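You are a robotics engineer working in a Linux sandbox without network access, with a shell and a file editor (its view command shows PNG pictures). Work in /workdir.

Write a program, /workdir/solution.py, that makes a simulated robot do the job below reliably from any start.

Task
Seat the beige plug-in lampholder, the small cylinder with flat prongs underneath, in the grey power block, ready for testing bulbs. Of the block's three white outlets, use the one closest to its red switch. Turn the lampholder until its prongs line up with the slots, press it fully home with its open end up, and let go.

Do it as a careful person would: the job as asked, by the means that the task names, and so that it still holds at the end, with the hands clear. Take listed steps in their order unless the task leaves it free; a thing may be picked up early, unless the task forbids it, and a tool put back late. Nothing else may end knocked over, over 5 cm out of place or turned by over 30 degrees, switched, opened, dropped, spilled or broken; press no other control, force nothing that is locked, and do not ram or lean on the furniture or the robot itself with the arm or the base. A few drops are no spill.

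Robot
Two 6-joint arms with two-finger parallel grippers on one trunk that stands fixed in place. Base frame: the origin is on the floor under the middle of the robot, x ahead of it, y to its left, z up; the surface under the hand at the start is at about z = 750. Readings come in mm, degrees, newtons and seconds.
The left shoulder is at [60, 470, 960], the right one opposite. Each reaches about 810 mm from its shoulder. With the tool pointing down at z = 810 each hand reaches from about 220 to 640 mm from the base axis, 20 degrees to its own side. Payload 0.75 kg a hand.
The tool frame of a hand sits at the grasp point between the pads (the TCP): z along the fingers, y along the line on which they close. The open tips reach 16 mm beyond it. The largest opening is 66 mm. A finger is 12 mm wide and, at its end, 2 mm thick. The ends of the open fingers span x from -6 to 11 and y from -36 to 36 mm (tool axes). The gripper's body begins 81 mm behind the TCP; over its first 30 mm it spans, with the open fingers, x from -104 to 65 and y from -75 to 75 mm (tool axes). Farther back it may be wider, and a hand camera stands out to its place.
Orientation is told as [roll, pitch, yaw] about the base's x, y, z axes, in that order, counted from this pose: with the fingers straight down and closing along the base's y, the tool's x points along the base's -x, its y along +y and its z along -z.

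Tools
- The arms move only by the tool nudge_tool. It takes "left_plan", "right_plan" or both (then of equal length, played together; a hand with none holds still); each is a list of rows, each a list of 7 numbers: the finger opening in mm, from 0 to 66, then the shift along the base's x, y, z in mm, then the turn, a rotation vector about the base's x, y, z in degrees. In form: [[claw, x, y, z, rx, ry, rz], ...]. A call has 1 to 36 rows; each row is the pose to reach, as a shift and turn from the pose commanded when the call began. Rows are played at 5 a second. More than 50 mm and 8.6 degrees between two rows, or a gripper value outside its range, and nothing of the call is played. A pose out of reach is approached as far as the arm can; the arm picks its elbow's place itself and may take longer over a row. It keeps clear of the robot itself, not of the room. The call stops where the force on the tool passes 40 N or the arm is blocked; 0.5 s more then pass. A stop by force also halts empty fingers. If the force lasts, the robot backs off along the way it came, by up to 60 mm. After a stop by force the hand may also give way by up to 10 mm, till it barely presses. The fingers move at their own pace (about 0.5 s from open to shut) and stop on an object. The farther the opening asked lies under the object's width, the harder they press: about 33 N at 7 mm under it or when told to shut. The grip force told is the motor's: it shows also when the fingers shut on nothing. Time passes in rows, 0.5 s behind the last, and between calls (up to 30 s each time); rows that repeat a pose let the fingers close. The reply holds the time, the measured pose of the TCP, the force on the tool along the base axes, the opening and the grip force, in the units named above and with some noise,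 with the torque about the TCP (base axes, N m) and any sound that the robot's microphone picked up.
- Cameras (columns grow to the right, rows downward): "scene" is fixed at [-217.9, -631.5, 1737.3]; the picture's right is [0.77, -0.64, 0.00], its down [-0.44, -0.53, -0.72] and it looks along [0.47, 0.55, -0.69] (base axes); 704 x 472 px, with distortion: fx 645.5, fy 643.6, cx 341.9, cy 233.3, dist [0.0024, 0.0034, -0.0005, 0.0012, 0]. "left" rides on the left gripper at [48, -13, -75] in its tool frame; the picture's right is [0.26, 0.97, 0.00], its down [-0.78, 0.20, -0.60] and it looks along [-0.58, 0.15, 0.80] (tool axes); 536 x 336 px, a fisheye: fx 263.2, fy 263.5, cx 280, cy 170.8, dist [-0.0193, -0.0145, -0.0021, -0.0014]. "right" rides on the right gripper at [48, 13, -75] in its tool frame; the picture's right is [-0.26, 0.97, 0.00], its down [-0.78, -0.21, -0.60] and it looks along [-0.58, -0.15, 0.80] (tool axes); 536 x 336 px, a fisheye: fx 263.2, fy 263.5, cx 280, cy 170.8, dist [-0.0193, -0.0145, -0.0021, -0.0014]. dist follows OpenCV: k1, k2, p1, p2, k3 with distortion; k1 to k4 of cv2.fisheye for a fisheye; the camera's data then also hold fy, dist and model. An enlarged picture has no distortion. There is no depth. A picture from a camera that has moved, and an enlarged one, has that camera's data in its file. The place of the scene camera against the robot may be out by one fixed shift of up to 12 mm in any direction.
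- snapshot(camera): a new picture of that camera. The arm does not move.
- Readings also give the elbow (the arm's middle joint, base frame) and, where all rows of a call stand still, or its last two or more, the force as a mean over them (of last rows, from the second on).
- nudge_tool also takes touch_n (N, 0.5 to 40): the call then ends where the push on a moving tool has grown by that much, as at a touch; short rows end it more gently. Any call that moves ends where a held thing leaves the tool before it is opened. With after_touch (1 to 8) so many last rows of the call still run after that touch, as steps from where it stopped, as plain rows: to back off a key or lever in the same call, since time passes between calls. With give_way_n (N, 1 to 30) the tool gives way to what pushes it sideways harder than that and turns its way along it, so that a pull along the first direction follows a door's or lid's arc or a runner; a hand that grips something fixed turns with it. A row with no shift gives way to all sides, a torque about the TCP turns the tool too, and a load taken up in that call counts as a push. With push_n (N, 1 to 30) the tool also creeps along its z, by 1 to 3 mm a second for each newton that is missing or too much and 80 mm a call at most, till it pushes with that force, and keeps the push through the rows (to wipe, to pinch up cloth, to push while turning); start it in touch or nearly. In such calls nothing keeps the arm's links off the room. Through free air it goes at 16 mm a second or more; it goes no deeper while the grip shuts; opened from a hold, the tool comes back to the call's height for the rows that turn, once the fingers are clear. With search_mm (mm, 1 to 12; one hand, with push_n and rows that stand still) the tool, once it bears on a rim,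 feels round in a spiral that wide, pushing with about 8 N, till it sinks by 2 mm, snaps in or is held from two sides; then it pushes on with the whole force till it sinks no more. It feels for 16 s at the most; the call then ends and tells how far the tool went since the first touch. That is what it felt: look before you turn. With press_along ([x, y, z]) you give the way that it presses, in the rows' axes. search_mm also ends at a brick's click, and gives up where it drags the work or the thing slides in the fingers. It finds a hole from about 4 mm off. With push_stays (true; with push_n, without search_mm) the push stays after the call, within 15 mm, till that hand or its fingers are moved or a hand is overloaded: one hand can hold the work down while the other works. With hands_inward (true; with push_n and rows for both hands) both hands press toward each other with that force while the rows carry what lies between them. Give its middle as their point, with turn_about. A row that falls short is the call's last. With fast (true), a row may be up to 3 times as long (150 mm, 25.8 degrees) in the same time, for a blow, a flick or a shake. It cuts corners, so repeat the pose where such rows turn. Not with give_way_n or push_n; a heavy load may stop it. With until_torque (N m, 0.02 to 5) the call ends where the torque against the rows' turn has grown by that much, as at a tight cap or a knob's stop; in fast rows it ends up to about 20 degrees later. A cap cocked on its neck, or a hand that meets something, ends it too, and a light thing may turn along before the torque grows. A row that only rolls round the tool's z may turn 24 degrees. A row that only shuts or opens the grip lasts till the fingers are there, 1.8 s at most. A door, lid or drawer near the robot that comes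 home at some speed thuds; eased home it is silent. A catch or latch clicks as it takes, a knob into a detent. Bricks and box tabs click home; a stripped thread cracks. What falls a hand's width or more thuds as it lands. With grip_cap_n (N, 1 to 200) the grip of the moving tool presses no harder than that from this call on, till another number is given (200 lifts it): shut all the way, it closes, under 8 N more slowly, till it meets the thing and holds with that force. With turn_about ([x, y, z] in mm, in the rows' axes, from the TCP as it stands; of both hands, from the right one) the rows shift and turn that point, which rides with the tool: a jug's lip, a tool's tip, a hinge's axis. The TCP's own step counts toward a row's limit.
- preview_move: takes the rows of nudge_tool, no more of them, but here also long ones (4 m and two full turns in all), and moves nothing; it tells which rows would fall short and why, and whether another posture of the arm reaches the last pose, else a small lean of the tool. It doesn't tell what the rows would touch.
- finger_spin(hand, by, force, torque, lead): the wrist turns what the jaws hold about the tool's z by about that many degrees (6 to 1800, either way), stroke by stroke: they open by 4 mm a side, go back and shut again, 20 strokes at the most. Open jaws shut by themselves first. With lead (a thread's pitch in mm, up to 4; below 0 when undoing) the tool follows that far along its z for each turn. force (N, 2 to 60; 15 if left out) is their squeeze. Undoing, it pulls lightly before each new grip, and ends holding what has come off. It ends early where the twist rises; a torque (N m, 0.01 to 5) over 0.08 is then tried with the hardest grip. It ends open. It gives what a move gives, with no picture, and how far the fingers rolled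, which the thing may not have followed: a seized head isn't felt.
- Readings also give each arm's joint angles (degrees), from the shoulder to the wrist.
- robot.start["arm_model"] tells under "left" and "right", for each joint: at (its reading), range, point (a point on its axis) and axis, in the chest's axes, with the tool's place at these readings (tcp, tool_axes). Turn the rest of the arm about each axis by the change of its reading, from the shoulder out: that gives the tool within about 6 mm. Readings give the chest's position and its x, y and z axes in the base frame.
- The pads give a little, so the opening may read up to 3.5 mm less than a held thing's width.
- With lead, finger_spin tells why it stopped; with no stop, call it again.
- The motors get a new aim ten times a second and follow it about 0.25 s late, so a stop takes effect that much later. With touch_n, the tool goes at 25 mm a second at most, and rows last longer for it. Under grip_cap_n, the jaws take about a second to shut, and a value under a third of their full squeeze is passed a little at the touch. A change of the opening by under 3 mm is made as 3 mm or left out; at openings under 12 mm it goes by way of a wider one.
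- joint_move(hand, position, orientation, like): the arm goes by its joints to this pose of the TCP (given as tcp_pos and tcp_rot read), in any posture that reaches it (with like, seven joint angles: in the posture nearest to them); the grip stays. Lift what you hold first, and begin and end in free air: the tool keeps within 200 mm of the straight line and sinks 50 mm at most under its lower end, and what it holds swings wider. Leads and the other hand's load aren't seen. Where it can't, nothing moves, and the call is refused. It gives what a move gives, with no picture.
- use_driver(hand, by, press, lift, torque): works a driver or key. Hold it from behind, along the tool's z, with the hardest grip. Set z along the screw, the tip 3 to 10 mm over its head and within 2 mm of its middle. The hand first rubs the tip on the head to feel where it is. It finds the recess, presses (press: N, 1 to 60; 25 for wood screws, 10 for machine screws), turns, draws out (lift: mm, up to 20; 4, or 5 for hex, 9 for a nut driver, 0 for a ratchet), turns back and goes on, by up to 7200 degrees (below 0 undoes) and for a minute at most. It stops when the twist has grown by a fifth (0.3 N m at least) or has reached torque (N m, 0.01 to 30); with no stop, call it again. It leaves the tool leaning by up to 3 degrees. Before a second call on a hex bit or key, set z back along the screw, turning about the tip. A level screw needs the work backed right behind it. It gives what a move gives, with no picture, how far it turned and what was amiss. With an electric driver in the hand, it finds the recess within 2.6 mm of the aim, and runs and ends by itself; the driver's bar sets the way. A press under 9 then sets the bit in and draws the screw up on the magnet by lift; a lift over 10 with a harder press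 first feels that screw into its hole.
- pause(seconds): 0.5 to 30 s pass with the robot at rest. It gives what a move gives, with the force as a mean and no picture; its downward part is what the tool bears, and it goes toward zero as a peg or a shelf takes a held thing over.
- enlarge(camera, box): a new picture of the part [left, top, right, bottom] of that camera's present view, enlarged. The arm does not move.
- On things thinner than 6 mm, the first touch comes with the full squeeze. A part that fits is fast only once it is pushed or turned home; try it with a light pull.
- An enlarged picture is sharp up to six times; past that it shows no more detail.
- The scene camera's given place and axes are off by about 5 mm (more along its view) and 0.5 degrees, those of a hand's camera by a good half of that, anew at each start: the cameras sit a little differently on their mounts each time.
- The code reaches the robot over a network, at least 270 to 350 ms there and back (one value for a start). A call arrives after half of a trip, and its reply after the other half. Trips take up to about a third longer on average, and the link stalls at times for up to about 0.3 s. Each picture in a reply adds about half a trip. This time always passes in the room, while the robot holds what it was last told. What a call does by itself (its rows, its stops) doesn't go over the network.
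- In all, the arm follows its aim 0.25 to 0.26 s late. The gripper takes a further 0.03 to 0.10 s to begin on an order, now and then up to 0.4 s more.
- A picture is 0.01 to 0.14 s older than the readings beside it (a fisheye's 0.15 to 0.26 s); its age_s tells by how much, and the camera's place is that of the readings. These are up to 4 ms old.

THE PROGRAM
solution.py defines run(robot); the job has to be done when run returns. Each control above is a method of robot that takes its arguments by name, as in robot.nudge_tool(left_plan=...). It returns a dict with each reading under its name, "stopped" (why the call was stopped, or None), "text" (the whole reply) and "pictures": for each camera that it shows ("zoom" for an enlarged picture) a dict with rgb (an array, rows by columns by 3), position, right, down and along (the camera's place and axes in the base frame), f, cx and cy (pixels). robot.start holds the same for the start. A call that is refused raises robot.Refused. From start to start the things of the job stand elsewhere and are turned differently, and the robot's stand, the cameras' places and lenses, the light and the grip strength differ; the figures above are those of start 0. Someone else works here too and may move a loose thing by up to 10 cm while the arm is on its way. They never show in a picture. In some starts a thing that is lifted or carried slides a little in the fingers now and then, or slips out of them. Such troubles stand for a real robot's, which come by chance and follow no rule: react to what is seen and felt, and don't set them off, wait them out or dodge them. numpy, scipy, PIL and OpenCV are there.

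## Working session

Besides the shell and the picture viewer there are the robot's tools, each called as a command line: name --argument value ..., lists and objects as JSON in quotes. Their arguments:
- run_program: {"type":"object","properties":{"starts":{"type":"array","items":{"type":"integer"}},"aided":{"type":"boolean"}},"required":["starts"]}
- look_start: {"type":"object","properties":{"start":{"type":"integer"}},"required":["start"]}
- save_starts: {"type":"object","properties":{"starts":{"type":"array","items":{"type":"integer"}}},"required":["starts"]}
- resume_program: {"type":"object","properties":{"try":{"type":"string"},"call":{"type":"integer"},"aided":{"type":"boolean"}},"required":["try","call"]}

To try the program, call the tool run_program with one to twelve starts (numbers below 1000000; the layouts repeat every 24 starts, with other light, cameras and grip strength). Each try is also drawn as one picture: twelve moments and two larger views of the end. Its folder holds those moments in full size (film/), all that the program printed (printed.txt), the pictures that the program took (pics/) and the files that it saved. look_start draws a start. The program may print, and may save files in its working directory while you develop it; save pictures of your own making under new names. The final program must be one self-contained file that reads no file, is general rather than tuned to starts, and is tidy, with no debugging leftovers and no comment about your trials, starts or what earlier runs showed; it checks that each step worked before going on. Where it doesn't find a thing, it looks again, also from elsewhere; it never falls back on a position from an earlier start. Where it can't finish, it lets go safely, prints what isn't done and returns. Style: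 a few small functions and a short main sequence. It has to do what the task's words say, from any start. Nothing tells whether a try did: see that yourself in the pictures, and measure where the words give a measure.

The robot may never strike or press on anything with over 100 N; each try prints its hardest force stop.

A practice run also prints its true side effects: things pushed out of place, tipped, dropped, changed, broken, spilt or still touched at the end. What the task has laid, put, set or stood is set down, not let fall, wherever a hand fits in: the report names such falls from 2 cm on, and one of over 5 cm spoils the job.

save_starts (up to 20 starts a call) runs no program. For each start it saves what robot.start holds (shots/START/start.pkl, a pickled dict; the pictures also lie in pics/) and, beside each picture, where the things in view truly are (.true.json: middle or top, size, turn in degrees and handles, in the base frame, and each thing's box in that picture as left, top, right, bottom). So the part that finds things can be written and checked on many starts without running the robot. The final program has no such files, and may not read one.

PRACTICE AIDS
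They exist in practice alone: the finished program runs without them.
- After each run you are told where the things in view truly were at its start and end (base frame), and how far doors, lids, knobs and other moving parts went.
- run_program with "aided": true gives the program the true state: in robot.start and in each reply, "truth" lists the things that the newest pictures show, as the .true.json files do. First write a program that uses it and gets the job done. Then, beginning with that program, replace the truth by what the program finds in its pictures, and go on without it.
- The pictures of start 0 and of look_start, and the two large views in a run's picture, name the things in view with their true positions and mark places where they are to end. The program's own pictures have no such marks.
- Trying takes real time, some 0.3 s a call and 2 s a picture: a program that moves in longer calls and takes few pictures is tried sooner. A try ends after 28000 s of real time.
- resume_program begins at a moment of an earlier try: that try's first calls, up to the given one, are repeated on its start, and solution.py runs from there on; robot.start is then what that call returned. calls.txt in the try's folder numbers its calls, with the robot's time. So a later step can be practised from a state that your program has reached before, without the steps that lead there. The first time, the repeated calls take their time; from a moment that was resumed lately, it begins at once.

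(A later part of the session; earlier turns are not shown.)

```bash
cd /workdir && wc -l src/*.py && cat src/g_task.py
```

```text
   82 src/a_geom.py
  109 src/b_vision.py
   79 src/c_lamp.py
   75 src/d_block.py
  176 src/e_arm.py
   93 src/f_plan.py
  339 src/g_task.py
  953 total


# ---------------------------------------------------------------- looking around

SAFE_Z = TABLE_Z + 165
WORK_AREA = grid(340, 2, (400, 20))[:, 45:-45] + (0, 0, TABLE_Z + 25)
# Which arm looks from where: TCP x and y, azimuth and lean of the fingers.
LOOKOUTS = ((1, 330, -80, 15, -15), (0, 290, 80, 0, -30), (0, 290, 40, -30, -10),
            (1, 290, -40, 45, -10), (1, 330, -120, 0, -30), (0, 330, 160, 0, -30))


def back_off(arm):
    """Bring the hand up into free air; an empty one first draws back along its fingers."""
    if arm.pose[2, 3] < SAFE_Z - 20:
        if arm.held is None:
            arm.nudge(np.r_[-30 * arm.pose[:3, 2] + (0, 0, 25), 0, 0, 0])
            arm.claw = OPEN
        arm.nudge(np.r_[0, 0, max(SAFE_Z - arm.pose[2, 3], 0), 0, 0, 0], row_mm=25)


def park(arm):
    home = leaning((350, 330 * arm.side, 1030), -20 * arm.side, 0)
    if norm(difference(arm.pose, home)) > 25:
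        back_off(arm)
        arm.travel(home)


def swing(arms, arm, goal, *later):
    """Bring one hand through free air to above a pose, with the other one out of its way."""
    back_off(arm)
    park(arms[arm is arms[0]])
    arm.travel(raised(goal, max(SAFE_Z - goal[2, 3], 0)), goal, *later)


def lookouts(arms):
    """Yield an arm and its picture from one high viewpoint after another."""
    for index, x, y, azimuth, lean in LOOKOUTS:
        swing(arms, arms[index], leaning((x, y, 1010), azimuth, lean))
        yield arms[index], arms[index].snapshot()


def level(T, height):
    """A pose as it must truly be if it rests on something level: axis upright or flat."""
    axis = T[:3, 2] * ((0, 0, 1) if T[2, 2] > 0.7 else (1, 1, 0))
    turn = Rotation.align_vectors([axis], [T[:3, 2]])[0].as_rotvec(degrees=True)
    return moved(T, np.r_[0, 0, height - T[2, 3], turn])


def resting(lamp, block):
    """The lampholder's pose as it must truly be on the table or on the block."""
    over_block = box_distance(place(inv(block) @ lamp, [MIDDLE]) * (1, 1, 0), BLOCK[0]) <= 0
    return level(lamp, (FACE_Z if over_block else TABLE_Z) + (PRONG_LENGTH if lamp[2, 2] > 0.7 else RADIUS))


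def find_block(arms):
    frames = [pose((480, 0, FACE_Z), (0, 0, turn)) for turn in range(0, 360, 6)]
    for arm, pic in lookouts(arms):
        block = see_block(pic, balanced(pic, arm.cast, 0.8), frames, 200)
        if block is not None:
            return level(block, FACE_Z)
    raise Setback("the power block is nowhere to be seen")


def beige_spots(pic, cast):
    """Places over the table that show a lampholder's worth of beige, the likeliest first."""
    score = cv2.blur(np.nan_to_num(sample(beige(balanced(pic, cast, 1)), project(pic, WORK_AREA))), (15, 15))
    for _ in range(3):
        _, best, _, (column, row) = cv2.minMaxLoc(score)
        if best > 0.4:
            yield WORK_AREA[row, column]
        cv2.circle(score, (column, row), 30, 0, -1)


def find_lampholder(arms):
    """The lampholder's pose, and whether its prongs showed."""
    for arm, pic in lookouts(arms):
        for spot in beige_spots(pic, arm.cast):
            lamp, quality, prongs = see_resting(arm.enlarge(spot, 55), arm.cast, spot, 55)
            if quality > 0.5:
                return lamp, lamp[2, 2] < 0.7 and prongs > 10
    raise Setback("the lampholder is nowhere to be seen")


# ---------------------------------------------------------------- taking the lampholder

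def look_again(arm, lamp, reach):
    """The lampholder as it shows now within reach (mm) of its last pose."""
    middle = place(lamp, MIDDLE)
    seen, quality, _ = see_resting(arm.enlarge(middle, reach), arm.cast, middle, reach)
    if quality < 0.4:
        raise Setback("the lampholder is no longer where it was")
    return seen


def spin_between(a, b):
    """Turn (degrees, within +-90) about the axis of pose a that brings its prongs to those of pose b."""
    x, y, _ = a[:3, :3].T @ b[:3, 0]
    return (np.degrees(np.arctan2(y, x)) + 90) % 180 - 90


def close_in(arm, lamp, way):
    """Follow a way toward the lampholder, looking at each stop.

    Returns the last sight of it, and that pose without any turn about its axis (None if it has moved)."""
    for tool in way:
        arm.reach(lamp @ tool)
        far = norm(tool[:2, 3]) > 70
        seen = look_again(arm, look_again(arm, lamp, 110) if far else lamp, 50)
        if seen[:3, 2] @ lamp[:3, 2] < 0.85 or not far and norm(seen[:3, 3] - lamp[:3, 3]) > 20:
            return seen, None
        turn = Rotation.align_vectors([seen[:3, 2]], [lamp[:3, 2]])[0].as_rotvec(degrees=True)
        lamp = moved(lamp, np.r_[seen[:3, 3] - lamp[:3, 3], turn])
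    return seen, lamp


def see_held(arm):
    """Measure anew how the lampholder sits in the hand; returns the picture."""
    start = arm.pose @ arm.held
    pic = arm.enlarge(start[:3, 3], 45)
    rgb = balanced(pic, arm.cast, 1.2)
    lamp, quality = max((fit_body(pic, rgb, start, (8, 8, 8, 10, 10, 10), rough) for rough in (False, True)),
                        key=lambda fit: fit[1])
    if quality < 0.3 or arm.width < 25:
        raise Setback("the lampholder does not show in the hand")
    lamp = lamp @ pose(turn=(0, 0, spin_between(lamp, fit_prongs(pic, rgb, lamp)[0])))
    arm.held = inv(arm.pose) @ fit_whole(pic, rgb, lamp)
    return pic


def take(arms, block):
    """Find and lift the lampholder; returns the arm that has it."""
    seen, prongs_seen = find_lampholder(arms)
    for _ in range(5):
        lamp = resting(seen, block)
        arm, way = choose_grasp(arms, lamp, block, prongs_seen)
        swing(arms, arm, *(lamp @ tool for tool in way))
        seen, lamp = close_in(arm, lamp, way[:2])
        if lamp is not None and prongs_seen and abs(spin_between(lamp, seen)) < 15:
            arm.claw = OPEN if lamp[2, 2] > 0.7 else AJAR
            seen, lamp = close_in(arm, lamp, way[2:])
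            if lamp is not None:
                arm.reach(lamp @ way[-1], 2)
                arm.grip(SHUT, inv(arm.pose) @ seen)
                arm.nudge(np.r_[0, 0, 70.0, 0, 0, 0])
                see_held(arm)
                return arm
        prongs_seen = True
    raise Setback("the lampholder keeps eluding the hand")


def lay_down(arms, arm, block):
    """Lay the lampholder on the table, to be taken anew."""
    tool = resting_place(arms, arm, block)
    swing(arms, arm, raised(tool, 45), tool)
    arm.reach(raised(tool, 45))
    if not arm.nudge(np.r_[0, 0, -100.0, 0, 0, 0], row_mm=4, may_stop=True, touch_n=4):
        raise Setback("the table was not felt")
    arm.grip(AJAR)
    back_off(arm)


# ---------------------------------------------------------------- plugging in

def around(arm, pic, lamp):
    """A picture with the lampholder blanked out."""
    rgb = balanced(pic, arm.cast, 0.8)
    rgb[cover(pic, lamp, BODY, *PRONGS, grow=4)] = np.nan
    return rgb


def see_both(arm, block):
    """Measure the hovering lampholder and the block in one close picture; returns the block's pose."""
    pic = see_held(arm)
    rgb, leeway = around(arm, pic, arm.pose @ arm.held), (5, 5, 5, 2, 2, 2)
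    fits = [fit_block(pic, rgb, moved(block, np.r_[0, 0, 0, turn]), leeway, (4, 3, 2, 1))
            for turn in itertools.product((-3, 0, 3), repeat=3)]
    best, _ = max(fits, key=lambda fit: fit[1] - 8 * norm(difference(block, fit[0])[3:]))
    return fit_block(pic, rgb, best, leeway, (1, 1))[0]


def see_outlet(arm, block):
    """Measure anew where the outlet is; with the lampholder on it, too little shows to tell its turn."""
    lamp = arm.pose @ arm.held
    pic = arm.enlarge(lamp[:3, 3], 45)
    return fit_block(pic, around(arm, pic, lamp), block, (4, 4, 4, 0.1, 0.1, 0.1), (4, 3, 2, 1))[0]


def carry_to_outlet(arms, arm, block):
    """Make sure of the outlet from the posture for plugging in; returns the block as seen from there."""
    way = way_in(block, arm.held)
    swing(arms, arm, *way)
    for view in (way[0], raised(way[0], 30)):
        arm.reach(view)
        see_held(arm)
        pic = arm.snapshot()
        tilts = itertools.product(range(-6, 7, 3), range(-6, 7, 3), (-6, 0, 6))
        frames = [pose(pic["position"], tilt) @ pose(np.negative(pic["position"])) @ block for tilt in tilts]
        seen = see_block(pic, around(arm, pic, arm.pose @ arm.held), frames, 50)
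        if seen is not None:
            arm.reach(way_in(seen, arm.held)[1])
            return see_both(arm, seen)
    raise Setback("the outlet is not where it was expected")


def tips_at(arm, block, position, tilt=0):
    """The tool pose that puts the prongs' tips at a position over the outlet, tilted along the slots."""
    return block @ pose(position, (0, tilt, 0)) @ inv(arm.held @ TIPS)


def depth(arm, block):
    """How far (mm) the prongs are in their slots."""
    return -(inv(block) @ arm.pose @ arm.held @ TIPS)[2, 3]


def slide_in(arm, block):
    """Slide the tilted prongs lightly across the slots, where their low corners catch, then along, where they drop in."""
    outward = np.r_[np.sign((block[:3, 3] - arm.shoulder) @ block[:3, :2]), 1]
    tilt = 6 * outward[0]
    for start, touch in ((-2, 0.8), (-3, 1.0), (-2, 1.3), (-1, 1.0), (-3, 1.6), (-2, 0.6)):
        for y, z in ((-8, 11), (-5, 4)):
            arm.reach(tips_at(arm, block, outward * (start, y, z), tilt), 1, 1)
            block = see_both(arm, block)
        stops = (((start, -3, 0), (0, 0, -1), 4), ((start, 3, 0), (0, 0.5, -1), 10),
                 ((3, 0, 0), (0.7, 0.25, -1), 10), ((0, 0, -3), (0, 0, -3.5), 4))
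        arm.glide([(tips_at(arm, block, outward * position, tilt), block[:3, :3] @ (outward * force) * touch, rows)
                   for position, force, rows in stops])
        block = see_outlet(arm, block)
        if depth(arm, block) > 1.8:
            return block
        arm.reach(raised(arm.pose, 15))
    raise Setback("the prongs do not find the slots")


def push(arm, block, force):
    """Hold the lampholder upright and push it into the outlet; returns the block as seen afterwards."""
    goal = tips_at(arm, block, (0, 0, -min(depth(arm, block) + force / 2, PRONG_LENGTH)))
    arm.glide([(goal, -force * block[:3, 2], 5)], may_stop=True)
    return see_outlet(arm, block)


def insert(arms, arm, block):
    """Get the prongs well into their slots; returns the block as that arm sees it."""
    block = slide_in(arm, carry_to_outlet(arms, arm, block))
    for force in (3, 11):
        block = push(arm, block, force)
    if depth(arm, block) < 6:
        raise Setback("the prongs do not sink into the slots")
    return block


def press_home(arm, block):
    """Push ever harder until the lampholder snaps in; then push once more."""
    for force in (17, 21, 24, 27, 30, 30):
        block = push(arm, block, force)
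        if "snap" in arm.heard or depth(arm, block) > PRONG_LENGTH + 2:
            break
    return push(arm, block, force + 3)


def let_go(arm):
    """Ease the push, open the fingers a little and draw them back."""
    arm.glide([(arm.pose, np.zeros(3), 6)], may_stop=True)
    arm.grip(AJAR)
    arm.reach(moved(arm.pose, np.r_[-35 * arm.pose[:3, 2] + (0, 0, 12), 0, 0, 0]), tries=1)


def see_gap(arm, block):
    """The block's pose, and the gap (mm) that shows under the lampholder standing in its outlet."""
    pic = arm.enlarge(place(block, MIDDLE), 50)
    rgb = balanced(pic, arm.cast, 1.2)
    lamp, quality = max((fit_body(pic, rgb, raised(block, gap), (5, 5, 5, 3, 3, 3), False) for gap in (0, 3, 6)),
                        key=lambda fit: fit[1])
    if quality < 0.3:
        raise Setback("the lampholder does not show in the outlet")
    block = fit_block(pic, around(arm, pic, lamp), block, (4, 4, 4, 0.3, 0.3, 0.3), (4, 3, 2, 1))[0]
    foot, eye = place(inv(block), [lamp[:3, 3], pic["position"]])
    sight = foot - eye      # distance along the line of sight is the least certain: take it from the outlet
    return block, foot[2] - sight[2] * (foot[:2] @ sight[:2]) / (sight[:2] @ sight[:2])


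def finish(arm, block):
    """Press the lampholder home, let go and look; take hold again while a gap shows under it."""
    held = arm.held
    for attempt in range(3):
        block = press_home(arm, block)
        let_go(arm)
        block, gap = see_gap(arm, block)
        if gap < 1.5:
            return
        if attempt < 2:
            arm.reach(raised(block, gap) @ inv(held), 2)
            arm.grip(SHUT, inv(arm.pose) @ raised(block, gap))
    raise Setback("the lampholder does not go fully home")


# ---------------------------------------------------------------- the job

def holder(arms):
    """The arm that still has the lampholder, if any; a hand that has lost it is opened."""
    for arm in arms:
        if arm.held is not None and arm.width < 25:
            arm.grip(OPEN)
    return next((arm for arm in arms if arm.held is not None), None)


def fetch_and_insert(robot, arms):
    """Begin anew after each setback, with a fresh grasp if need be; returns the arm and the block."""
    block, misses = None, 0
    for tries_left in reversed(range(10)):
        try:
            arm = holder(arms)
            if arm is None and tries_left > 1:
                block, misses = find_block(arms), 0
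                arm = take(arms, block)
            if arm is None:
                break
            room, turn = seating(arm, arm.held, block)
            arm.held = arm.held @ turn
            if room > 0 and misses < 2 and tries_left > 1:
                misses += 1
                return arm, insert(arms, arm, block)
            lay_down(arms, arm, block)
        except (Setback, robot.Refused) as trouble:
            print("Setback:", trouble)
    raise Setback("the lampholder could not be put into the outlet")


def run(robot):
    arms = [Arm(robot, "left"), Arm(robot, "right")]
    try:
        finish(*fetch_and_insert(robot, arms))
        print("The lampholder is plugged in.")
    except (Setback, robot.Refused) as trouble:
        print("Not done:", trouble)
    for arm in arms:
        with contextlib.suppress(Setback, robot.Refused):
            if arm.held is not None:
                let_go(arm)
            back_off(arm)
```

```bash
cd /workdir && cat src/e_arm.py src/f_plan.py
```

```text
# ---------------------------------------------------------------- arms

OPEN, AJAR, SHUT = 66.0, 49.0, 0.0
# How far (degrees) each joint's aim has to lead it, turning backward and forward.
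LEADS = np.array([(-0.2, -2.4, 0, -0.75, -0.25, -0.3, -0.3), (0.2, -0.2, 0, 0.15, 0.3, 0.2, 0.3)])
STIFFNESS = np.array([43, 265, np.inf, 227, 45, 37, 20])    # of the joints, N m per radian


class Setback(Exception):
    """A step did not work out and has to be begun anew."""


class Arm:
    """One arm with its gripper and camera.  It keeps track of the pose last commanded,
    and of the lampholder's pose in the hand (held)."""

    def __init__(self, robot, name):
        self.robot, self.name, self.side = robot, name, 1 if name == "left" else -1
        model = robot.start["arm_model"][name]
        _, shoulder, _, elbow, _, wrist, _ = np.array(model["point"])
        self.shoulder = shoulder + robot.start["chest position"]
        self.links = norm(elbow - shoulder), norm(wrist - elbow), norm(model["tcp"] - wrist)
        self.bend = np.degrees(np.arccos((elbow - shoulder)[2] / self.links[0])) - model["at"][1]
        self.sign = np.sign(model["axis"][0][2])
        self.limits = np.array(model["range"], float)
        self.read(robot.start)
        self.command, self.claw, self.held, self.leads = self.pose, OPEN, None, LEADS.copy()
        first = robot.start["pictures"][name]
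        self.cast = colour_cast(first)
        self.lens = {key: first[key] for key in ("f", "fy", "cx", "cy", "dist", "model")}
        self.mount = inv(self.pose) @ camera_pose(first)
        self.picture_size = np.array(first["rgb"].shape[1::-1])

    def read(self, reply):
        turn = Rotation.from_euler("xyz", reply[self.name + "_tcp_rot"], degrees=True)
        self.pose = pose(reply[self.name + "_tcp_pos"], turn.as_rotvec(degrees=True)) @ DOWN
        self.joints = np.array(reply[self.name + "_joint angles"])
        self.width, self.heard = reply[self.name + "_width"], str(reply.get("heard"))

    def tool_pose(self, q):
        upper, fore, hand = self.links
        return (pose(self.shoulder, (0, 0, self.sign * q[0])) @ pose(turn=(0, q[1] + self.bend, 0))
                @ pose((0, 0, upper), (0, q[3] - self.bend - 90, 0)) @ pose((fore, 0, 0), (self.sign * q[4], 0, 0))
                @ pose(turn=(0, q[5], 0)) @ pose((hand, 0, 0), (self.sign * q[6], 0, 0)) @ pose(turn=(0, 90, 0)))

    def postures(self, T):
        """Both sets of joint angles for a tool pose, each with its margin (degrees) to trouble."""
        upper, fore, hand = self.links
        wrist = T[:3, 3] - hand * T[:3, 2] - self.shoulder
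        span = min(norm(wrist), upper + fore - 0.1)
        swing = np.degrees(np.arctan2(wrist[1], wrist[0]))
        rise = np.arcsin(wrist[2] / norm(wrist)) + np.arccos((upper ** 2 + span ** 2 - fore ** 2) / (2 * upper * span))
        lift = 90 - np.degrees(rise) - self.bend
        elbow = 180 - np.degrees(np.arccos((upper ** 2 + fore ** 2 - span ** 2) / (2 * upper * fore))) + self.bend
        forearm = pose(turn=(0, 0, swing)) @ pose(turn=(0, lift + elbow - 90, 0))
        m = (forearm.T @ T @ pose(turn=(0, -90, 0)))[:3, :3]
        result = []
        for flip in (1, -1):
            roll, pitch, spin = np.degrees([np.arctan2(flip * m[1, 0], -flip * m[2, 0]), flip * np.arccos(m[0, 0]),
                                            np.arctan2(flip * m[0, 1], flip * m[0, 2])])
            q = np.array([self.sign * swing, lift, 0, elbow, self.sign * roll, pitch, self.sign * spin])
            room = np.delete(np.minimum(q - self.limits[:, 0], self.limits[:, 1] - q), 2).min()
            result.append((q, min(room - 4, abs(pitch) - 8, (upper + fore - norm(wrist)) / 2 - 4)))
        return result

    def margin(self, *poses):
        """Margin of the better wrist posture along these tool poses."""
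        return np.min([[margin for _, margin in self.postures(T)] for T in poses], 0).max()

    def posture(self, goal, *later):
        """Joint angles for a pose: near the present ones, and fit for the later poses too."""
        margins = np.min([[margin for _, margin in self.postures(T)] for T in (goal, *later)], 0)
        costs = [(abs(q - self.joints).max() + 60 * (q[5] * self.joints[5] < 0) - 20 * min(margin, 15), q)
                 for (q, _), margin in zip(self.postures(goal), margins)]
        return min(costs, key=lambda cost: cost[0])[1]

    def joint_move(self, q):
        goal = self.tool_pose(q)
        angles = Rotation.from_matrix((goal @ DOWN)[:3, :3]).as_euler("xyz", degrees=True)
        self.follow(goal, self.robot.joint_move(hand=self.name, position=goal[:3, 3].tolist(),
                                                orientation=angles.tolist(), like=q.tolist()))

    def travel(self, goal, *later):
        """Swing to a pose by the joints; in stages, where the hand would dip or the whole swing is refused."""
        end = self.posture(goal, *later)
        floor = min(self.pose[2, 3], goal[2, 3])
        if min(self.tool_pose(q)[2, 3] for q in np.linspace(self.joints, end, 12)) > floor - 20:
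            with contextlib.suppress(self.robot.Refused):
                return self.joint_move(end)
        for q in np.linspace(self.joints, end, int(abs(end - self.joints).max() / 40) + 2)[1:-1]:
            q[5] = np.copysign(max(abs(q[5]), 15), q[5])    # a straight wrist is no place to stop
            while self.tool_pose(q)[2, 3] < floor + 10:
                q[1] -= 1
            self.joint_move(q)
        self.joint_move(end)

    def follow(self, command, reply, may_stop=False):
        """Take in the reply to a move; returns whether it was stopped."""
        self.read(reply)
        self.command = self.pose if reply["stopped"] else command
        if reply["stopped"] and not may_stop:
            raise Setback(reply["stopped"])
        return bool(reply["stopped"])

    def play(self, poses, may_stop=False, **options):
        """Command these tool poses, one a row."""
        rows = [[self.claw, *difference(self.command, T).tolist()] for T in poses]
        return self.follow(poses[-1], self.robot.nudge_tool(**{self.name + "_plan": rows}, **options), may_stop)

    def nudge(self, step=np.zeros(6), row_mm=15, rest=1, **options):
        """Shift and turn the commanded pose along a straight line."""
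        count = int(np.clip(np.ceil(max(norm(step[:3]) / row_mm, norm(step[3:]) / 5)), 1, 36 - rest))
        return self.play([moved(self.command, step * min(k / count, 1)) for k in range(1, count + rest + 1)], **options)

    def grip(self, claw, held=None):
        self.claw, self.held = claw, held
        self.nudge(rest=3)

    def angles(self, T):
        return min((q for q, _ in self.postures(T)), key=lambda q: norm(q - self.joints))

    def reach(self, goal, tolerance=3.0, tries=3):
        """Move to a pose, leading each joint by what its friction and sag take away."""
        for _ in range(tries):
            error = difference(self.pose, goal)
            if max(norm(error[:3]), norm(error[3:])) < tolerance:
                break
            before, wanted = self.angles(self.pose), self.angles(goal)
            ways = (wanted > before).astype(int), np.arange(7)
            lead = np.where(abs(wanted - before) > 0.12, self.leads[ways], self.angles(self.command) - before)
            self.nudge(difference(self.command, self.tool_pose(wanted + lead)))
            after = self.angles(self.pose)
            short = np.clip(wanted + lead - after - self.leads[ways], -0.6, 0.6)
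            self.leads[ways] += 0.4 * short * (abs(wanted - before) > 0.12)

    def deflection(self, q, point, force):
        """How far (degrees) the soft joints give way when a point in the tool's frame exerts a force."""
        levers = [place(self.tool_pose(q + dq), point) - place(self.tool_pose(q), point) for dq in np.eye(7)]
        return np.degrees(np.degrees(levers) @ force / 1000 / STIFFNESS)

    def glide(self, stops, may_stop=False):
        """Pass through stops (tool pose, force that the prongs exert, rows to get there) in one call."""
        before, aim = self.angles(self.pose), self.angles(self.command)
        lead, poses = self.leads.mean(0), []
        for goal, force, rows in stops:
            wanted = self.angles(goal)
            lead = np.where(abs(wanted - before) > 0.05, self.leads[(wanted > before).astype(int), np.arange(7)], lead)
            lead[1] = self.leads[1, 1]      # the shoulder always bears down
            following = wanted + lead + self.deflection(wanted, (self.held @ TIPS)[:3, 3], force)
            poses += [self.tool_pose(q) for q in np.linspace(aim, following, rows + 1)[1:]]
            before, aim = wanted, following
        self.play(poses + poses[-1:], may_stop)

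    def view(self):
        """The camera's present place and lens, for working out where things will show."""
        T = self.pose @ self.mount
        return dict(self.lens, right=T[:3, 0], down=T[:3, 1], along=T[:3, 2], position=T[:3, 3])

    def snapshot(self):
        return self.robot.snapshot(camera=self.name)["pictures"][self.name]

    def enlarge(self, point, half_mm):
        """An enlarged picture of what lies within half_mm of a point."""
        view = self.view()
        half = int(np.clip(view["f"] * half_mm / norm(point - view["position"]), 45, self.picture_size.min() // 2))
        middle = np.clip(project(view, point), half, self.picture_size - half).astype(int)
        box = np.r_[middle - half, middle + half].tolist()
        return self.robot.enlarge(camera=self.name, box=box)["pictures"]["zoom"]


def camera_pose(pic):
    T = pose(pic["position"])
    T[:3, :3] = np.transpose([pic["right"], pic["down"], pic["along"]])
    return T


# ---------------------------------------------------------------- choosing the grasp

GRIP_HEIGHT = 28.0
APPROACH = ((7, 0, -101), (12, 0, -53), (7, 0, -22), (0, 0, 0))     # from the grasp, in tool axes
FINGERTIPS = corners((-6, -AJAR / 2 - 3, 16), (11, AJAR / 2 + 3, 16))
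GRIPPER = np.vstack([corners((-25, -50, -55), (36, 50, -50)), corners((-30, -70, -111), (30, 70, -75)),
                     corners((65, -22, -92), (65, 22, -72)), corners((-104, -24, -120), (-104, 24, -81)),
                     corners((-40, -40, -200), (40, 40, -200))])
STAND = np.array([(-500, -1000, 0), (185, 1000, TABLE_Z + 85)])
BLOCK = np.array([[(-31, -200, -40), (31, 135, 0)], [(-18, -190, 0), (18, -30, 12)]])


def raised(T, height):
    return pose((0, 0, height)) @ T


def box_distance(points, box):
    outside = np.maximum(box[0] - points, points - box[1])
    return (norm(np.maximum(outside, 0), axis=1) + np.minimum(outside.max(1), 0)).min()


def clearance(tool, block):
    """Room (mm) that the gripper has to spare toward table, block and the robot's stand."""
    body, tips = place(tool, GRIPPER), place(tool, FINGERTIPS)
    return min(body[:, 2].min() - TABLE_Z - 12, 4 * (tips[:, 2].min() - TABLE_Z + 2),
               box_distance(np.vstack([body, tips]), STAND) - 8,
               *(box_distance(place(inv(block), body), box) for box in BLOCK),
               *(box_distance(place(inv(block), tips), box) + 8 for box in BLOCK))


def ease(arm, poses, block):
    """How comfortably an arm passes these tool poses; under 0 it can't."""
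    room = min(clearance(T, block) for T in poses)
    return min(room, arm.margin(*poses)) if room > 0 else room


def way_in(seat, held):
    """Tool poses from the first look at the block down to the seated lampholder."""
    tool = seat @ inv(held)
    ahead = tool[:3, 2] * (1, 1, 0) / norm(tool[:2, 2])
    shifts = (-50 * ahead + (-45, 0, 51), -20 * ahead + (0, 0, 31), (0, 0, 22), (0, 0, 0))
    return [pose(shift) @ tool for shift in shifts]


def seating(arm, held, block):
    """The ease of plugging in what is held so, and which way round (a turn about the axis)."""
    return max(((ease(arm, way_in(block @ turn, held), block), turn)
                for turn in (pose(), pose(turn=(0, 0, 180)))), key=lambda option: option[0])


def way_to_grasp(azimuth, lean):
    """Tool poses, in the lampholder's frame, that lead to a grasp; one square to its axis is made with the tips."""
    grasp = pose(turn=(0, 0, azimuth)) @ leaning((-4 if lean < 90 else -10, 0, GRIP_HEIGHT), 0, lean)
    return [grasp @ pose(shift) for shift in APPROACH]


def merit(arm, lamp, way, block, prongs_seen=True):
    """Under 0 for a grasp that can't be had, over 100 for one that also suits plugging in."""
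    take = ease(arm, [lamp @ T for T in way], block)
    seat = seating(arm, inv(way[-1]), block)[0] if prongs_seen and take > 0 else take
    return 100 + min(take, seat, 20) + 0.05 * (take + seat) if take > 0 and seat > 2 else min(take, 20)


def choose_grasp(arms, lamp, block, prongs_seen):
    """An arm and its way to the best grasp."""
    options = []
    for end, azimuth, lean in itertools.product((pose(), END_FOR_END), range(0, 360, 5), (53, 47, 60, 70, 90)):
        way = [end @ T for T in way_to_grasp(azimuth, lean)]
        if (lamp @ way[-1])[2, 2] < -0.3 and clearance(lamp @ way[-1], block) > 0:
            scores = [(merit(arm, lamp, way, block, prongs_seen), arm) for arm in arms]
            # Leaning fingers suit plugging in; upright ones can turn a lying lampholder farthest.
            options += [(score - 0.4 * abs(lean - (53 if score > 100 else 90)), arm, way)
                        for score, arm in scores if score > 0]
    if not options:
        raise Setback("no arm can reach the lampholder")
    return max(options, key=lambda option: option[0])[1:]


def resting_place(arms, arm, block):
    """The tool pose that lays what is held before the block, so that a good grasp comes from above."""
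    def worth(lamp):
        tool = lamp @ inv(arm.held)
        lay = ease(arm, [raised(tool, 60), tool], block)
        if lay <= 0:
            return lay
        way = way_to_grasp(np.degrees(np.arctan2(-lamp[2, 1], -lamp[2, 0])), 53)
        return min(lay, 8) + max(0, *(merit(other, lamp, way, block) for other in arms))
    spot = block[0, 3] - 115, 0, TABLE_Z + RADIUS
    options = [pose(spot, (0, 0, azimuth)) @ pose(turn=(0, -90, 0)) @ pose(np.negative(MIDDLE), (0, 0, roll))
               for azimuth in range(0, 360, 20) for roll in range(0, 360, 10)]
    return max(options, key=worth) @ inv(arm.held)
```

```bash
cd /workdir && cat src/a_geom.py src/b_vision.py src/c_lamp.py src/d_block.py
```

```text
"""Seat the plug-in lampholder in the outlet next to the power block's red switch.

The hand takes the lampholder from the side with leaning fingers, so that its own
camera sees prongs and slots in one picture.  The arm's readings are a few degrees
out, so every fine move is measured in that camera.  Poses are 4 x 4 matrices (mm).
"""
import contextlib
import itertools

import cv2
import numpy as np
from scipy.spatial.transform import Rotation

TABLE_Z = 750.0
# Lampholder: origin in the middle of its underside, z to the open end, prongs apart along y.
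RADIUS, HEIGHT, PRONG_LENGTH, PRONG_GAP = 17.5, 40.0, 16.5, 6.35
# Block: origin on the face of the outlet to be used, z up, y away from the switch.
FACE_Z = TABLE_Z + 40.0
OUTLETS_Y = (0.0, 50.0, 100.0)
SWITCH, RESET = np.array([0.0, -97.0, 8.0]), np.array([-10.0, -39.0, 4.0])


# ---------------------------------------------------------------- geometry

def pose(shift=(0, 0, 0), turn=(0, 0, 0)):
    """The pose with this position and rotation vector (degrees)."""
    T = np.eye(4)
    T[:3, :3] = Rotation.from_rotvec(np.asarray(turn, float), degrees=True).as_matrix()
    T[:3, 3] = shift
    return T


def place(T, points):
    return np.asarray(points, float) @ T[:3, :3].T + T[:3, 3]


def difference(a, b):
    """Shift and rotation vector, in base axes, that lead from pose a to pose b."""
    turn = Rotation.from_matrix(b[:3, :3] @ a[:3, :3].T).as_rotvec(degrees=True)
    return np.r_[b[:3, 3] - a[:3, 3], turn]


def moved(T, step):
    """Pose T after a shift and a turn about its own origin, both in base axes."""
    return pose(T[:3, 3] + step[:3], step[3:]) @ pose(-T[:3, 3]) @ T


DOWN = pose(turn=(0, 180, 0))
inv, norm = np.linalg.inv, np.linalg.norm


def leaning(position, azimuth, lean):
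    """Tool pose whose fingers point down and, by lean degrees, toward the azimuth."""
    return pose(position, (0, 0, azimuth)) @ pose(turn=(0, -lean, 0)) @ DOWN


def ring(radius, z=0.0, count=48):
    a = np.linspace(0, 2 * np.pi, count, endpoint=False)
    return np.c_[radius * np.cos(a), radius * np.sin(a), np.full(count, z)]


def corners(low, high):
    return np.array(list(itertools.product(*zip(low, high))), float)


def rounded_square(half_x, half_y, radius):
    arc = ring(radius, count=16) @ pose(turn=(0, 0, 11.25))[:3, :3].T
    return arc + np.sign(arc) * (half_x - radius, half_y - radius, 0)


def project(pic, points):
    """Pixels of base-frame points in a picture."""
    x, y, z = np.moveaxis((points - np.asarray(pic["position"]))
                          @ np.array([pic["right"], pic["down"], pic["along"]]).T, -1, 0)
    if pic.get("model") == "fisheye":
        r = np.hypot(x, y) + 1e-9
        angle = np.minimum(np.arctan2(r, z), 1.4)
        scale = angle * np.polyval([*pic["dist"][::-1], 1], angle ** 2) / r
    else:
        scale = 1 / np.maximum(z, 1e-3)
    return np.stack([pic["cx"] + pic["f"] * x * scale,
                     pic["cy"] + pic.get("fy", pic["f"]) * y * scale], -1)


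# ---------------------------------------------------------------- pictures

BODY = np.vstack([ring(RADIUS - 0.5), ring(RADIUS, 0.5), ring(RADIUS, HEIGHT - 1), ring(RADIUS - 1, HEIGHT)])
PRONGS = [corners((-3.1, y - 0.6, -PRONG_LENGTH), (3.1, y + 0.6, 0)) for y in (-PRONG_GAP, PRONG_GAP)]
MOUTH = ring(14, HEIGHT)
PLATE = rounded_square(18, 18, 6)
HOLES = [ring(2.5, count=12) + (-11.5, 0, 0)] + [
    rounded_square(3.95, 1.2, 0.1) + (0, y, 0) for y in (-PRONG_GAP, PRONG_GAP)]
YELLOW_BUTTON, BLACK_BUTTON = (corners((x - 4.9, -45.9, -0.7), (x + 4.9, -32.1, 4.8)) for x in (-10, 10))
ROCKER = place(pose((0, -97, 2), (-12, 0, 0)), corners((-9.3, -14.8, -4), (9.3, 14.8, 5.5))).clip((-99, -199, -0.7))


def colour_cast(pic):
    """Gains that make the mostly grey room look grey in this camera."""
    rgb = pic["rgb"].reshape(-1, 3).astype(np.float32)
    rgb = rgb[(rgb.min(1) > 20) & (rgb.max(1) < 245)]
    return np.median(rgb[:, 1:2] / rgb, 0)


def balanced(pic, cast, blur):
    rgb = pic["rgb"].astype(np.float32)
    rgb = np.where(rgb.min(2, keepdims=True) > 245, rgb, rgb * cast)
    return cv2.GaussianBlur(rgb, (0, 0), blur)


def tints(rgb):
    """Redness and yellowness of each pixel, whatever its brightness."""
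    log = np.log(rgb + 8)
    return log[..., 0] - log[..., 1], log[..., 1] - log[..., 2]


def ramp(value, low, high):
    return np.clip((value - low) / (high - low), 0, 1)


def beige(rgb):
    """How beige each pixel is.  Glare next to beige counts too; the yellows of brass and plastic do not."""
    red, yellow = tints(rgb)
    tint = ramp(yellow, 0.04, 0.10) * ramp(yellow, 0.6, 0.4) * ramp(red - yellow, 0.15, 0.05)
    return np.maximum(tint, ramp(rgb.max(2), 230, 245) * ramp(cv2.blur(tint, (41, 41)), 0.1, 0.25))


def sample(image, pixels):
    """Values at these pixels; NaN outside the picture."""
    return cv2.remap(image, pixels.astype(np.float32), None, cv2.INTER_LINEAR,
                     borderMode=cv2.BORDER_CONSTANT, borderValue=(np.nan,) * 3)


def hull(pic, T, points):
    """The points of a convex shape at pose T that form its outline in the picture."""
    pixels = project(pic, place(T, points)).astype(np.float32)
    return points[cv2.convexHull(pixels, clockwise=True, returnPoints=False)[:, 0]]


def cover(pic, T, *shapes, grow=0):
    """Mask of the pixels that convex shapes at pose T cover."""
    mask = np.zeros(pic["rgb"].shape[:2], np.uint8)
    for points in shapes:
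        pixels = project(pic, place(T, hull(pic, T, points))).clip(-1e4, 1e4)
        cv2.fillConvexPoly(mask, np.round(pixels * 8).astype(np.int32), 1, shift=3)
    return cv2.dilate(mask, None, iterations=grow) > 0


def along(polygon, spacing=1.0):
    """Evenly spaced points on a closed polygon, and its direction at each."""
    closed = np.vstack([polygon, polygon[:1]])
    length = np.r_[0, np.cumsum(norm(np.diff(closed, axis=0), axis=1))]
    marks = np.arange(spacing / 2, length[-1], spacing)
    points, ahead = (np.stack([np.interp(marks + d, length, c) for c in closed.T], 1) for d in (0, 0.05))
    return points, ahead - points


def fit_edges(pic, image, outline, start, reaches, leeway):
    """Move a pose until its outline lies on edges: of colour, or where a grey image falls outward.

    outline(T) gives points and directions in the thing's own frame, reaches how far (pixels)
    edges are sought in each round, leeway how far (mm, degrees) the pose may be from start.
    Returns the pose and how many outline points lie on an edge, of how many in view.
    """
    T, stiffness = start, np.diag(1 / np.square(np.asarray(leeway, float)))
    for reach in reaches:
        points, directions = outline(T)
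        pixels = project(pic, place(T, points))
        tangent = project(pic, place(T, points + directions)) - pixels
        normal = tangent[:, ::-1] * (-1, 1) / (norm(tangent, axis=1, keepdims=True) + 1e-9)
        offsets = np.linspace(-reach, reach, 41)
        profile = sample(image, pixels[:, None] + normal[:, None] * offsets[:, None])
        fall = np.nan_to_num(profile[:, :-4] - profile[:, 4:])
        if image.ndim == 3:
            fall, profile = norm(fall, axis=2), profile[..., 0]
        best = (fall * (1 - 0.5 * (offsets[2:-2] / reach) ** 2)).argmax(1)
        visible = np.isfinite(profile[:, 16:25]).all(1)
        if visible.sum() < 20:
            return start, 0, 0
        strength = fall[np.arange(len(best)), best] * visible
        trust = ramp(strength / (np.percentile(strength[visible], 75) + 1e-6), 0.1, 0.3)
        gap = offsets[2:-2][best]
        slopes = np.stack([((project(pic, place(moved(T, step), points)) - pixels) * normal).sum(1) * 10
                           for step in 0.1 * np.eye(6)], 1)
        step, spread = np.zeros(6), reach / 2
        for _ in range(5):
            weight = trust / (1 + ((gap - slopes @ step) / spread) ** 2) ** 2 / reach ** 2
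            step = np.linalg.solve(slopes.T * weight @ slopes + stiffness,
                                   slopes.T * weight @ gap + stiffness @ difference(T, start))
            spread = max(0.7 * spread, 1.0)
        T = moved(T, step)
    return T, int((trust * (abs(gap - slopes @ step) < 1.5)).sum()), int(visible.sum())


# ---------------------------------------------------------------- seeing the lampholder

MIDDLE = (0, 0, HEIGHT / 2)
TIPS = pose((0, 0, -PRONG_LENGTH))
END_FOR_END = pose((0, 0, HEIGHT), (180, 0, 0))


def edge_colours(rgb):
    """Brightness and tints, scaled so that an edge in any of them counts alike."""
    red, yellow = tints(rgb)
    return np.dstack([np.log(rgb[..., 1] + 8), 2 * red, 4 * np.minimum(yellow, 0.25)])


def fit_body(pic, rgb, start, leeway, rough):
    """Fit the body's outline; returns its pose and how well (0 to 1) edges and colour suit it."""
    def outline(T):
        return along(hull(pic, T, BODY))
    colour = beige(rgb)
    size = pic["f"] * RADIUS / norm(place(start, MIDDLE) - pic["position"])
    if rough:
        reaches = size * np.array([0.7, 0.6, 0.5, 0.35, 0.25, 0.15])
        start = fit_edges(pic, cv2.blur(colour, (7, 7)), outline, start, reaches, leeway)[0]
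    T, found, visible = fit_edges(pic, edge_colours(rgb), outline, start, (10, 7, 5, 4, 4), leeway)
    inside = cover(pic, T, BODY)
    return T, found / (visible + 20) * colour[inside].sum() / (inside.sum() + 1)


def fit_prongs(pic, rgb, T):
    """Turn the pose about its axis to where the prongs cover brass; returns it and that area (mm²)."""
    red, yellow = tints(rgb)
    on_body = cover(pic, T, BODY)
    brass = np.where(on_body, ramp(red + yellow, 0.4, 0.8), ramp(red + yellow, 0.05, 0.45)) - 0.5
    if place(inv(T), pic["position"])[2] > 0:
        brass[on_body] = 0
    turns = np.arange(0, 180, 2)
    scores = np.array([brass[cover(pic, T @ pose(turn=(0, 0, a)), *PRONGS)].sum() for a in turns])
    scores = sum(np.roll(scores, k) for k in (-1, 0, 1)) / 3
    pixel = norm(T[:3, 3] - pic["position"]) / pic["f"]
    return T @ pose(turn=(0, 0, turns[scores.argmax()])), 2 * scores.max() * pixel ** 2


def fit_whole(pic, rgb, start):
    """Refine a pose on the outlines of body and prongs together."""
    def outline(T):
        parts = [along(hull(pic, T, BODY))]
        if place(inv(T), pic["position"])[2] > HEIGHT + 5:
            parts.append(along(MOUTH, 1.5))
        for prong, other in (PRONGS, PRONGS[::-1]):
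            points, directions = along(hull(pic, T, prong), 0.3)
            free = sample(cover(pic, T, BODY, other, grow=3).astype(np.float32), project(pic, place(T, points))[None])[0] == 0
            parts.append((points[free], directions[free]))
        return map(np.vstack, zip(*parts))
    return fit_edges(pic, edge_colours(rgb), outline, start, (5, 4, 3, 3), (3, 3, 3, 4, 4, 4))[0]


def ray(pic, pixel):
    """Unit vector through a pixel of an enlarged picture."""
    d = ((pixel[0] - pic["cx"]) * np.asarray(pic["right"]) + (pixel[1] - pic["cy"]) * np.asarray(pic["down"])
         + pic["f"] * np.asarray(pic["along"]))
    return d / norm(d)


def see_resting(pic, cast, near, reach):
    """Pose of the lampholder standing or lying within reach (mm) of a point, and how well body and prongs fit."""
    rgb = balanced(pic, cast, 1.2)
    distance = norm(near - pic["position"])
    possible = cover(pic, pose(near), np.vstack([ring(reach, -35), ring(reach, 35)]))
    blob = cv2.GaussianBlur(beige(rgb) * possible, (0, 0), 0.5 * pic["f"] * RADIUS / distance,
                            borderType=cv2.BORDER_CONSTANT)
    centre = pic["position"] + distance * ray(pic, cv2.minMaxLoc(blob)[3])
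    turns = [(0, 0, 0)] + [90 * d for d in ring(1, count=12)[:6]]
    fits = [fit_body(pic, rgb, pose(centre, t) @ pose(np.negative(MIDDLE)), (60, 60, 60, 3, 3, 20), True)
            for t in turns]
    T, quality = max(((T, quality * (abs(T[2, 3] - near[2]) < 90)) for T, quality in fits), key=lambda fit: fit[1])
    ends = [T] if T[2, 2] > 0.7 else [T, T @ END_FOR_END]
    T, prongs = max((fit_prongs(pic, rgb, end) for end in ends), key=lambda fit: fit[1])
    return T, quality, prongs


# ---------------------------------------------------------------- seeing the block

def grid(half, step, middle=(0, 0)):
    """Points of a level square; columns run along x, rows along y."""
    marks = np.arange(-half, half + 1, step, dtype=np.float32)
    x, y = np.meshgrid(marks + middle[0], marks + middle[1])
    return np.dstack([x, y, 0 * x])


def contrast(brightness):
    """How much brighter each place is than its surroundings; 0 where it is unknown (NaN)."""
    known = np.isfinite(brightness).astype(np.float32)
    values = np.nan_to_num(brightness)
    around = cv2.blur(values, (13, 13)) / (cv2.blur(known, (13, 13)) + 1e-6)
    return np.clip((values - around) / 0.2, -1, 1) * known


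def block_pattern():
    """The block's top from above, 2 mm a pixel: white outlets, red switch, yellow button."""
    x, y, _ = np.moveaxis(grid(126, 2)[:, 50:-50], 2, 0)
    plates = sum((abs(x) < 18) & (abs(y - middle) < 18) for middle in OUTLETS_Y).astype(np.float32)
    red = (abs(x - SWITCH[0]) < 10) & (abs(y - SWITCH[1]) < 15)
    yellow = (abs(x - RESET[0]) < 8) & (abs(y - RESET[1]) < 8)
    return np.dstack([contrast(plates), 3 * red, 8 * yellow]).astype(np.float32)


def block_marks(rgb):
    red, yellow = tints(rgb)
    return np.dstack([ramp(red - yellow, 0.2, 0.5), ramp(yellow - red, 0.15, 0.4)])


def match_block(pic, rgb, frames, reach):
    """A few distinct block poses, within reach (mm) of these frames, that suit its pattern best."""
    brightness, marks, pattern = np.log(rgb[..., 1] + 8), block_marks(rgb), block_pattern()
    points = grid(reach + 126, 2)[:, 50:-50]
    matches = []
    for frame in frames:
        face, above = (project(pic, place(frame, points + (0, 0, z))) for z in (0, 5))
        view = np.dstack([contrast(sample(brightness, face)), np.nan_to_num(sample(marks, above))])
        _, score, _, spot = cv2.minMaxLoc(cv2.matchTemplate(view, pattern, cv2.TM_CCORR))
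        matches.append((score, frame @ pose((2 * spot[0] - reach, 2 * spot[1] - reach, 0))))
    distinct = []
    for _, T in sorted(matches, key=lambda match: -match[0]):
        if all(norm(project(pic, T[:3, 3]) - project(pic, other[:3, 3])) > 6 for other in distinct):
            distinct.append(T)
    return distinct[:5]


def fit_block(pic, rgb, start, leeway, reaches_mm):
    """Fit the edges of outlets, buttons and switch; returns the pose and the length of edge (mm) found."""
    def outline(T, flat=(PLATE,)):
        polygons = [polygon + (0, y, 0) for y in OUTLETS_Y for polygon in flat]
        polygons += [hull(pic, T, ROCKER), hull(pic, T, YELLOW_BUTTON), hull(pic, T, BLACK_BUTTON)[::-1]]
        return map(np.vstack, zip(*map(along, polygons)))

    def details(T):
        return outline(T, [PLATE] + [hole[::-1] for hole in HOLES])
    image = np.log(rgb[..., 0] + 8) + 0.5 * block_marks(rgb).sum(2)
    scale = pic["f"] / norm(start[:3, 3] - pic["position"])
    T = fit_edges(pic, image, outline, start, scale * np.array(reaches_mm), leeway)[0]
    return fit_edges(pic, image, details, T, (5, 4, 3, 3), leeway)[:2]


def see_block(pic, rgb, frames, reach):
    """The block's pose, or None.  The red switch, or the yellow button before it, must show in its place."""
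    marks, best = block_marks(rgb), (0, None)
    for start in match_block(pic, rgb, frames, reach):
        T, edges = fit_block(pic, rgb, start, (30, 30, 30, 4, 4, 6), (8, 6, 4, 3, 2))
        shown = sum(np.nan_to_num(sample(marks, project(pic, place(T, grid(5, 1) + spot))))[..., k].mean() > 0.4
                    for k, spot in enumerate((SWITCH, RESET)))
        if shown and edges + 150 * shown > max(best[0], 380):
            best = edges + 150 * shown, T
    return best[1]
```

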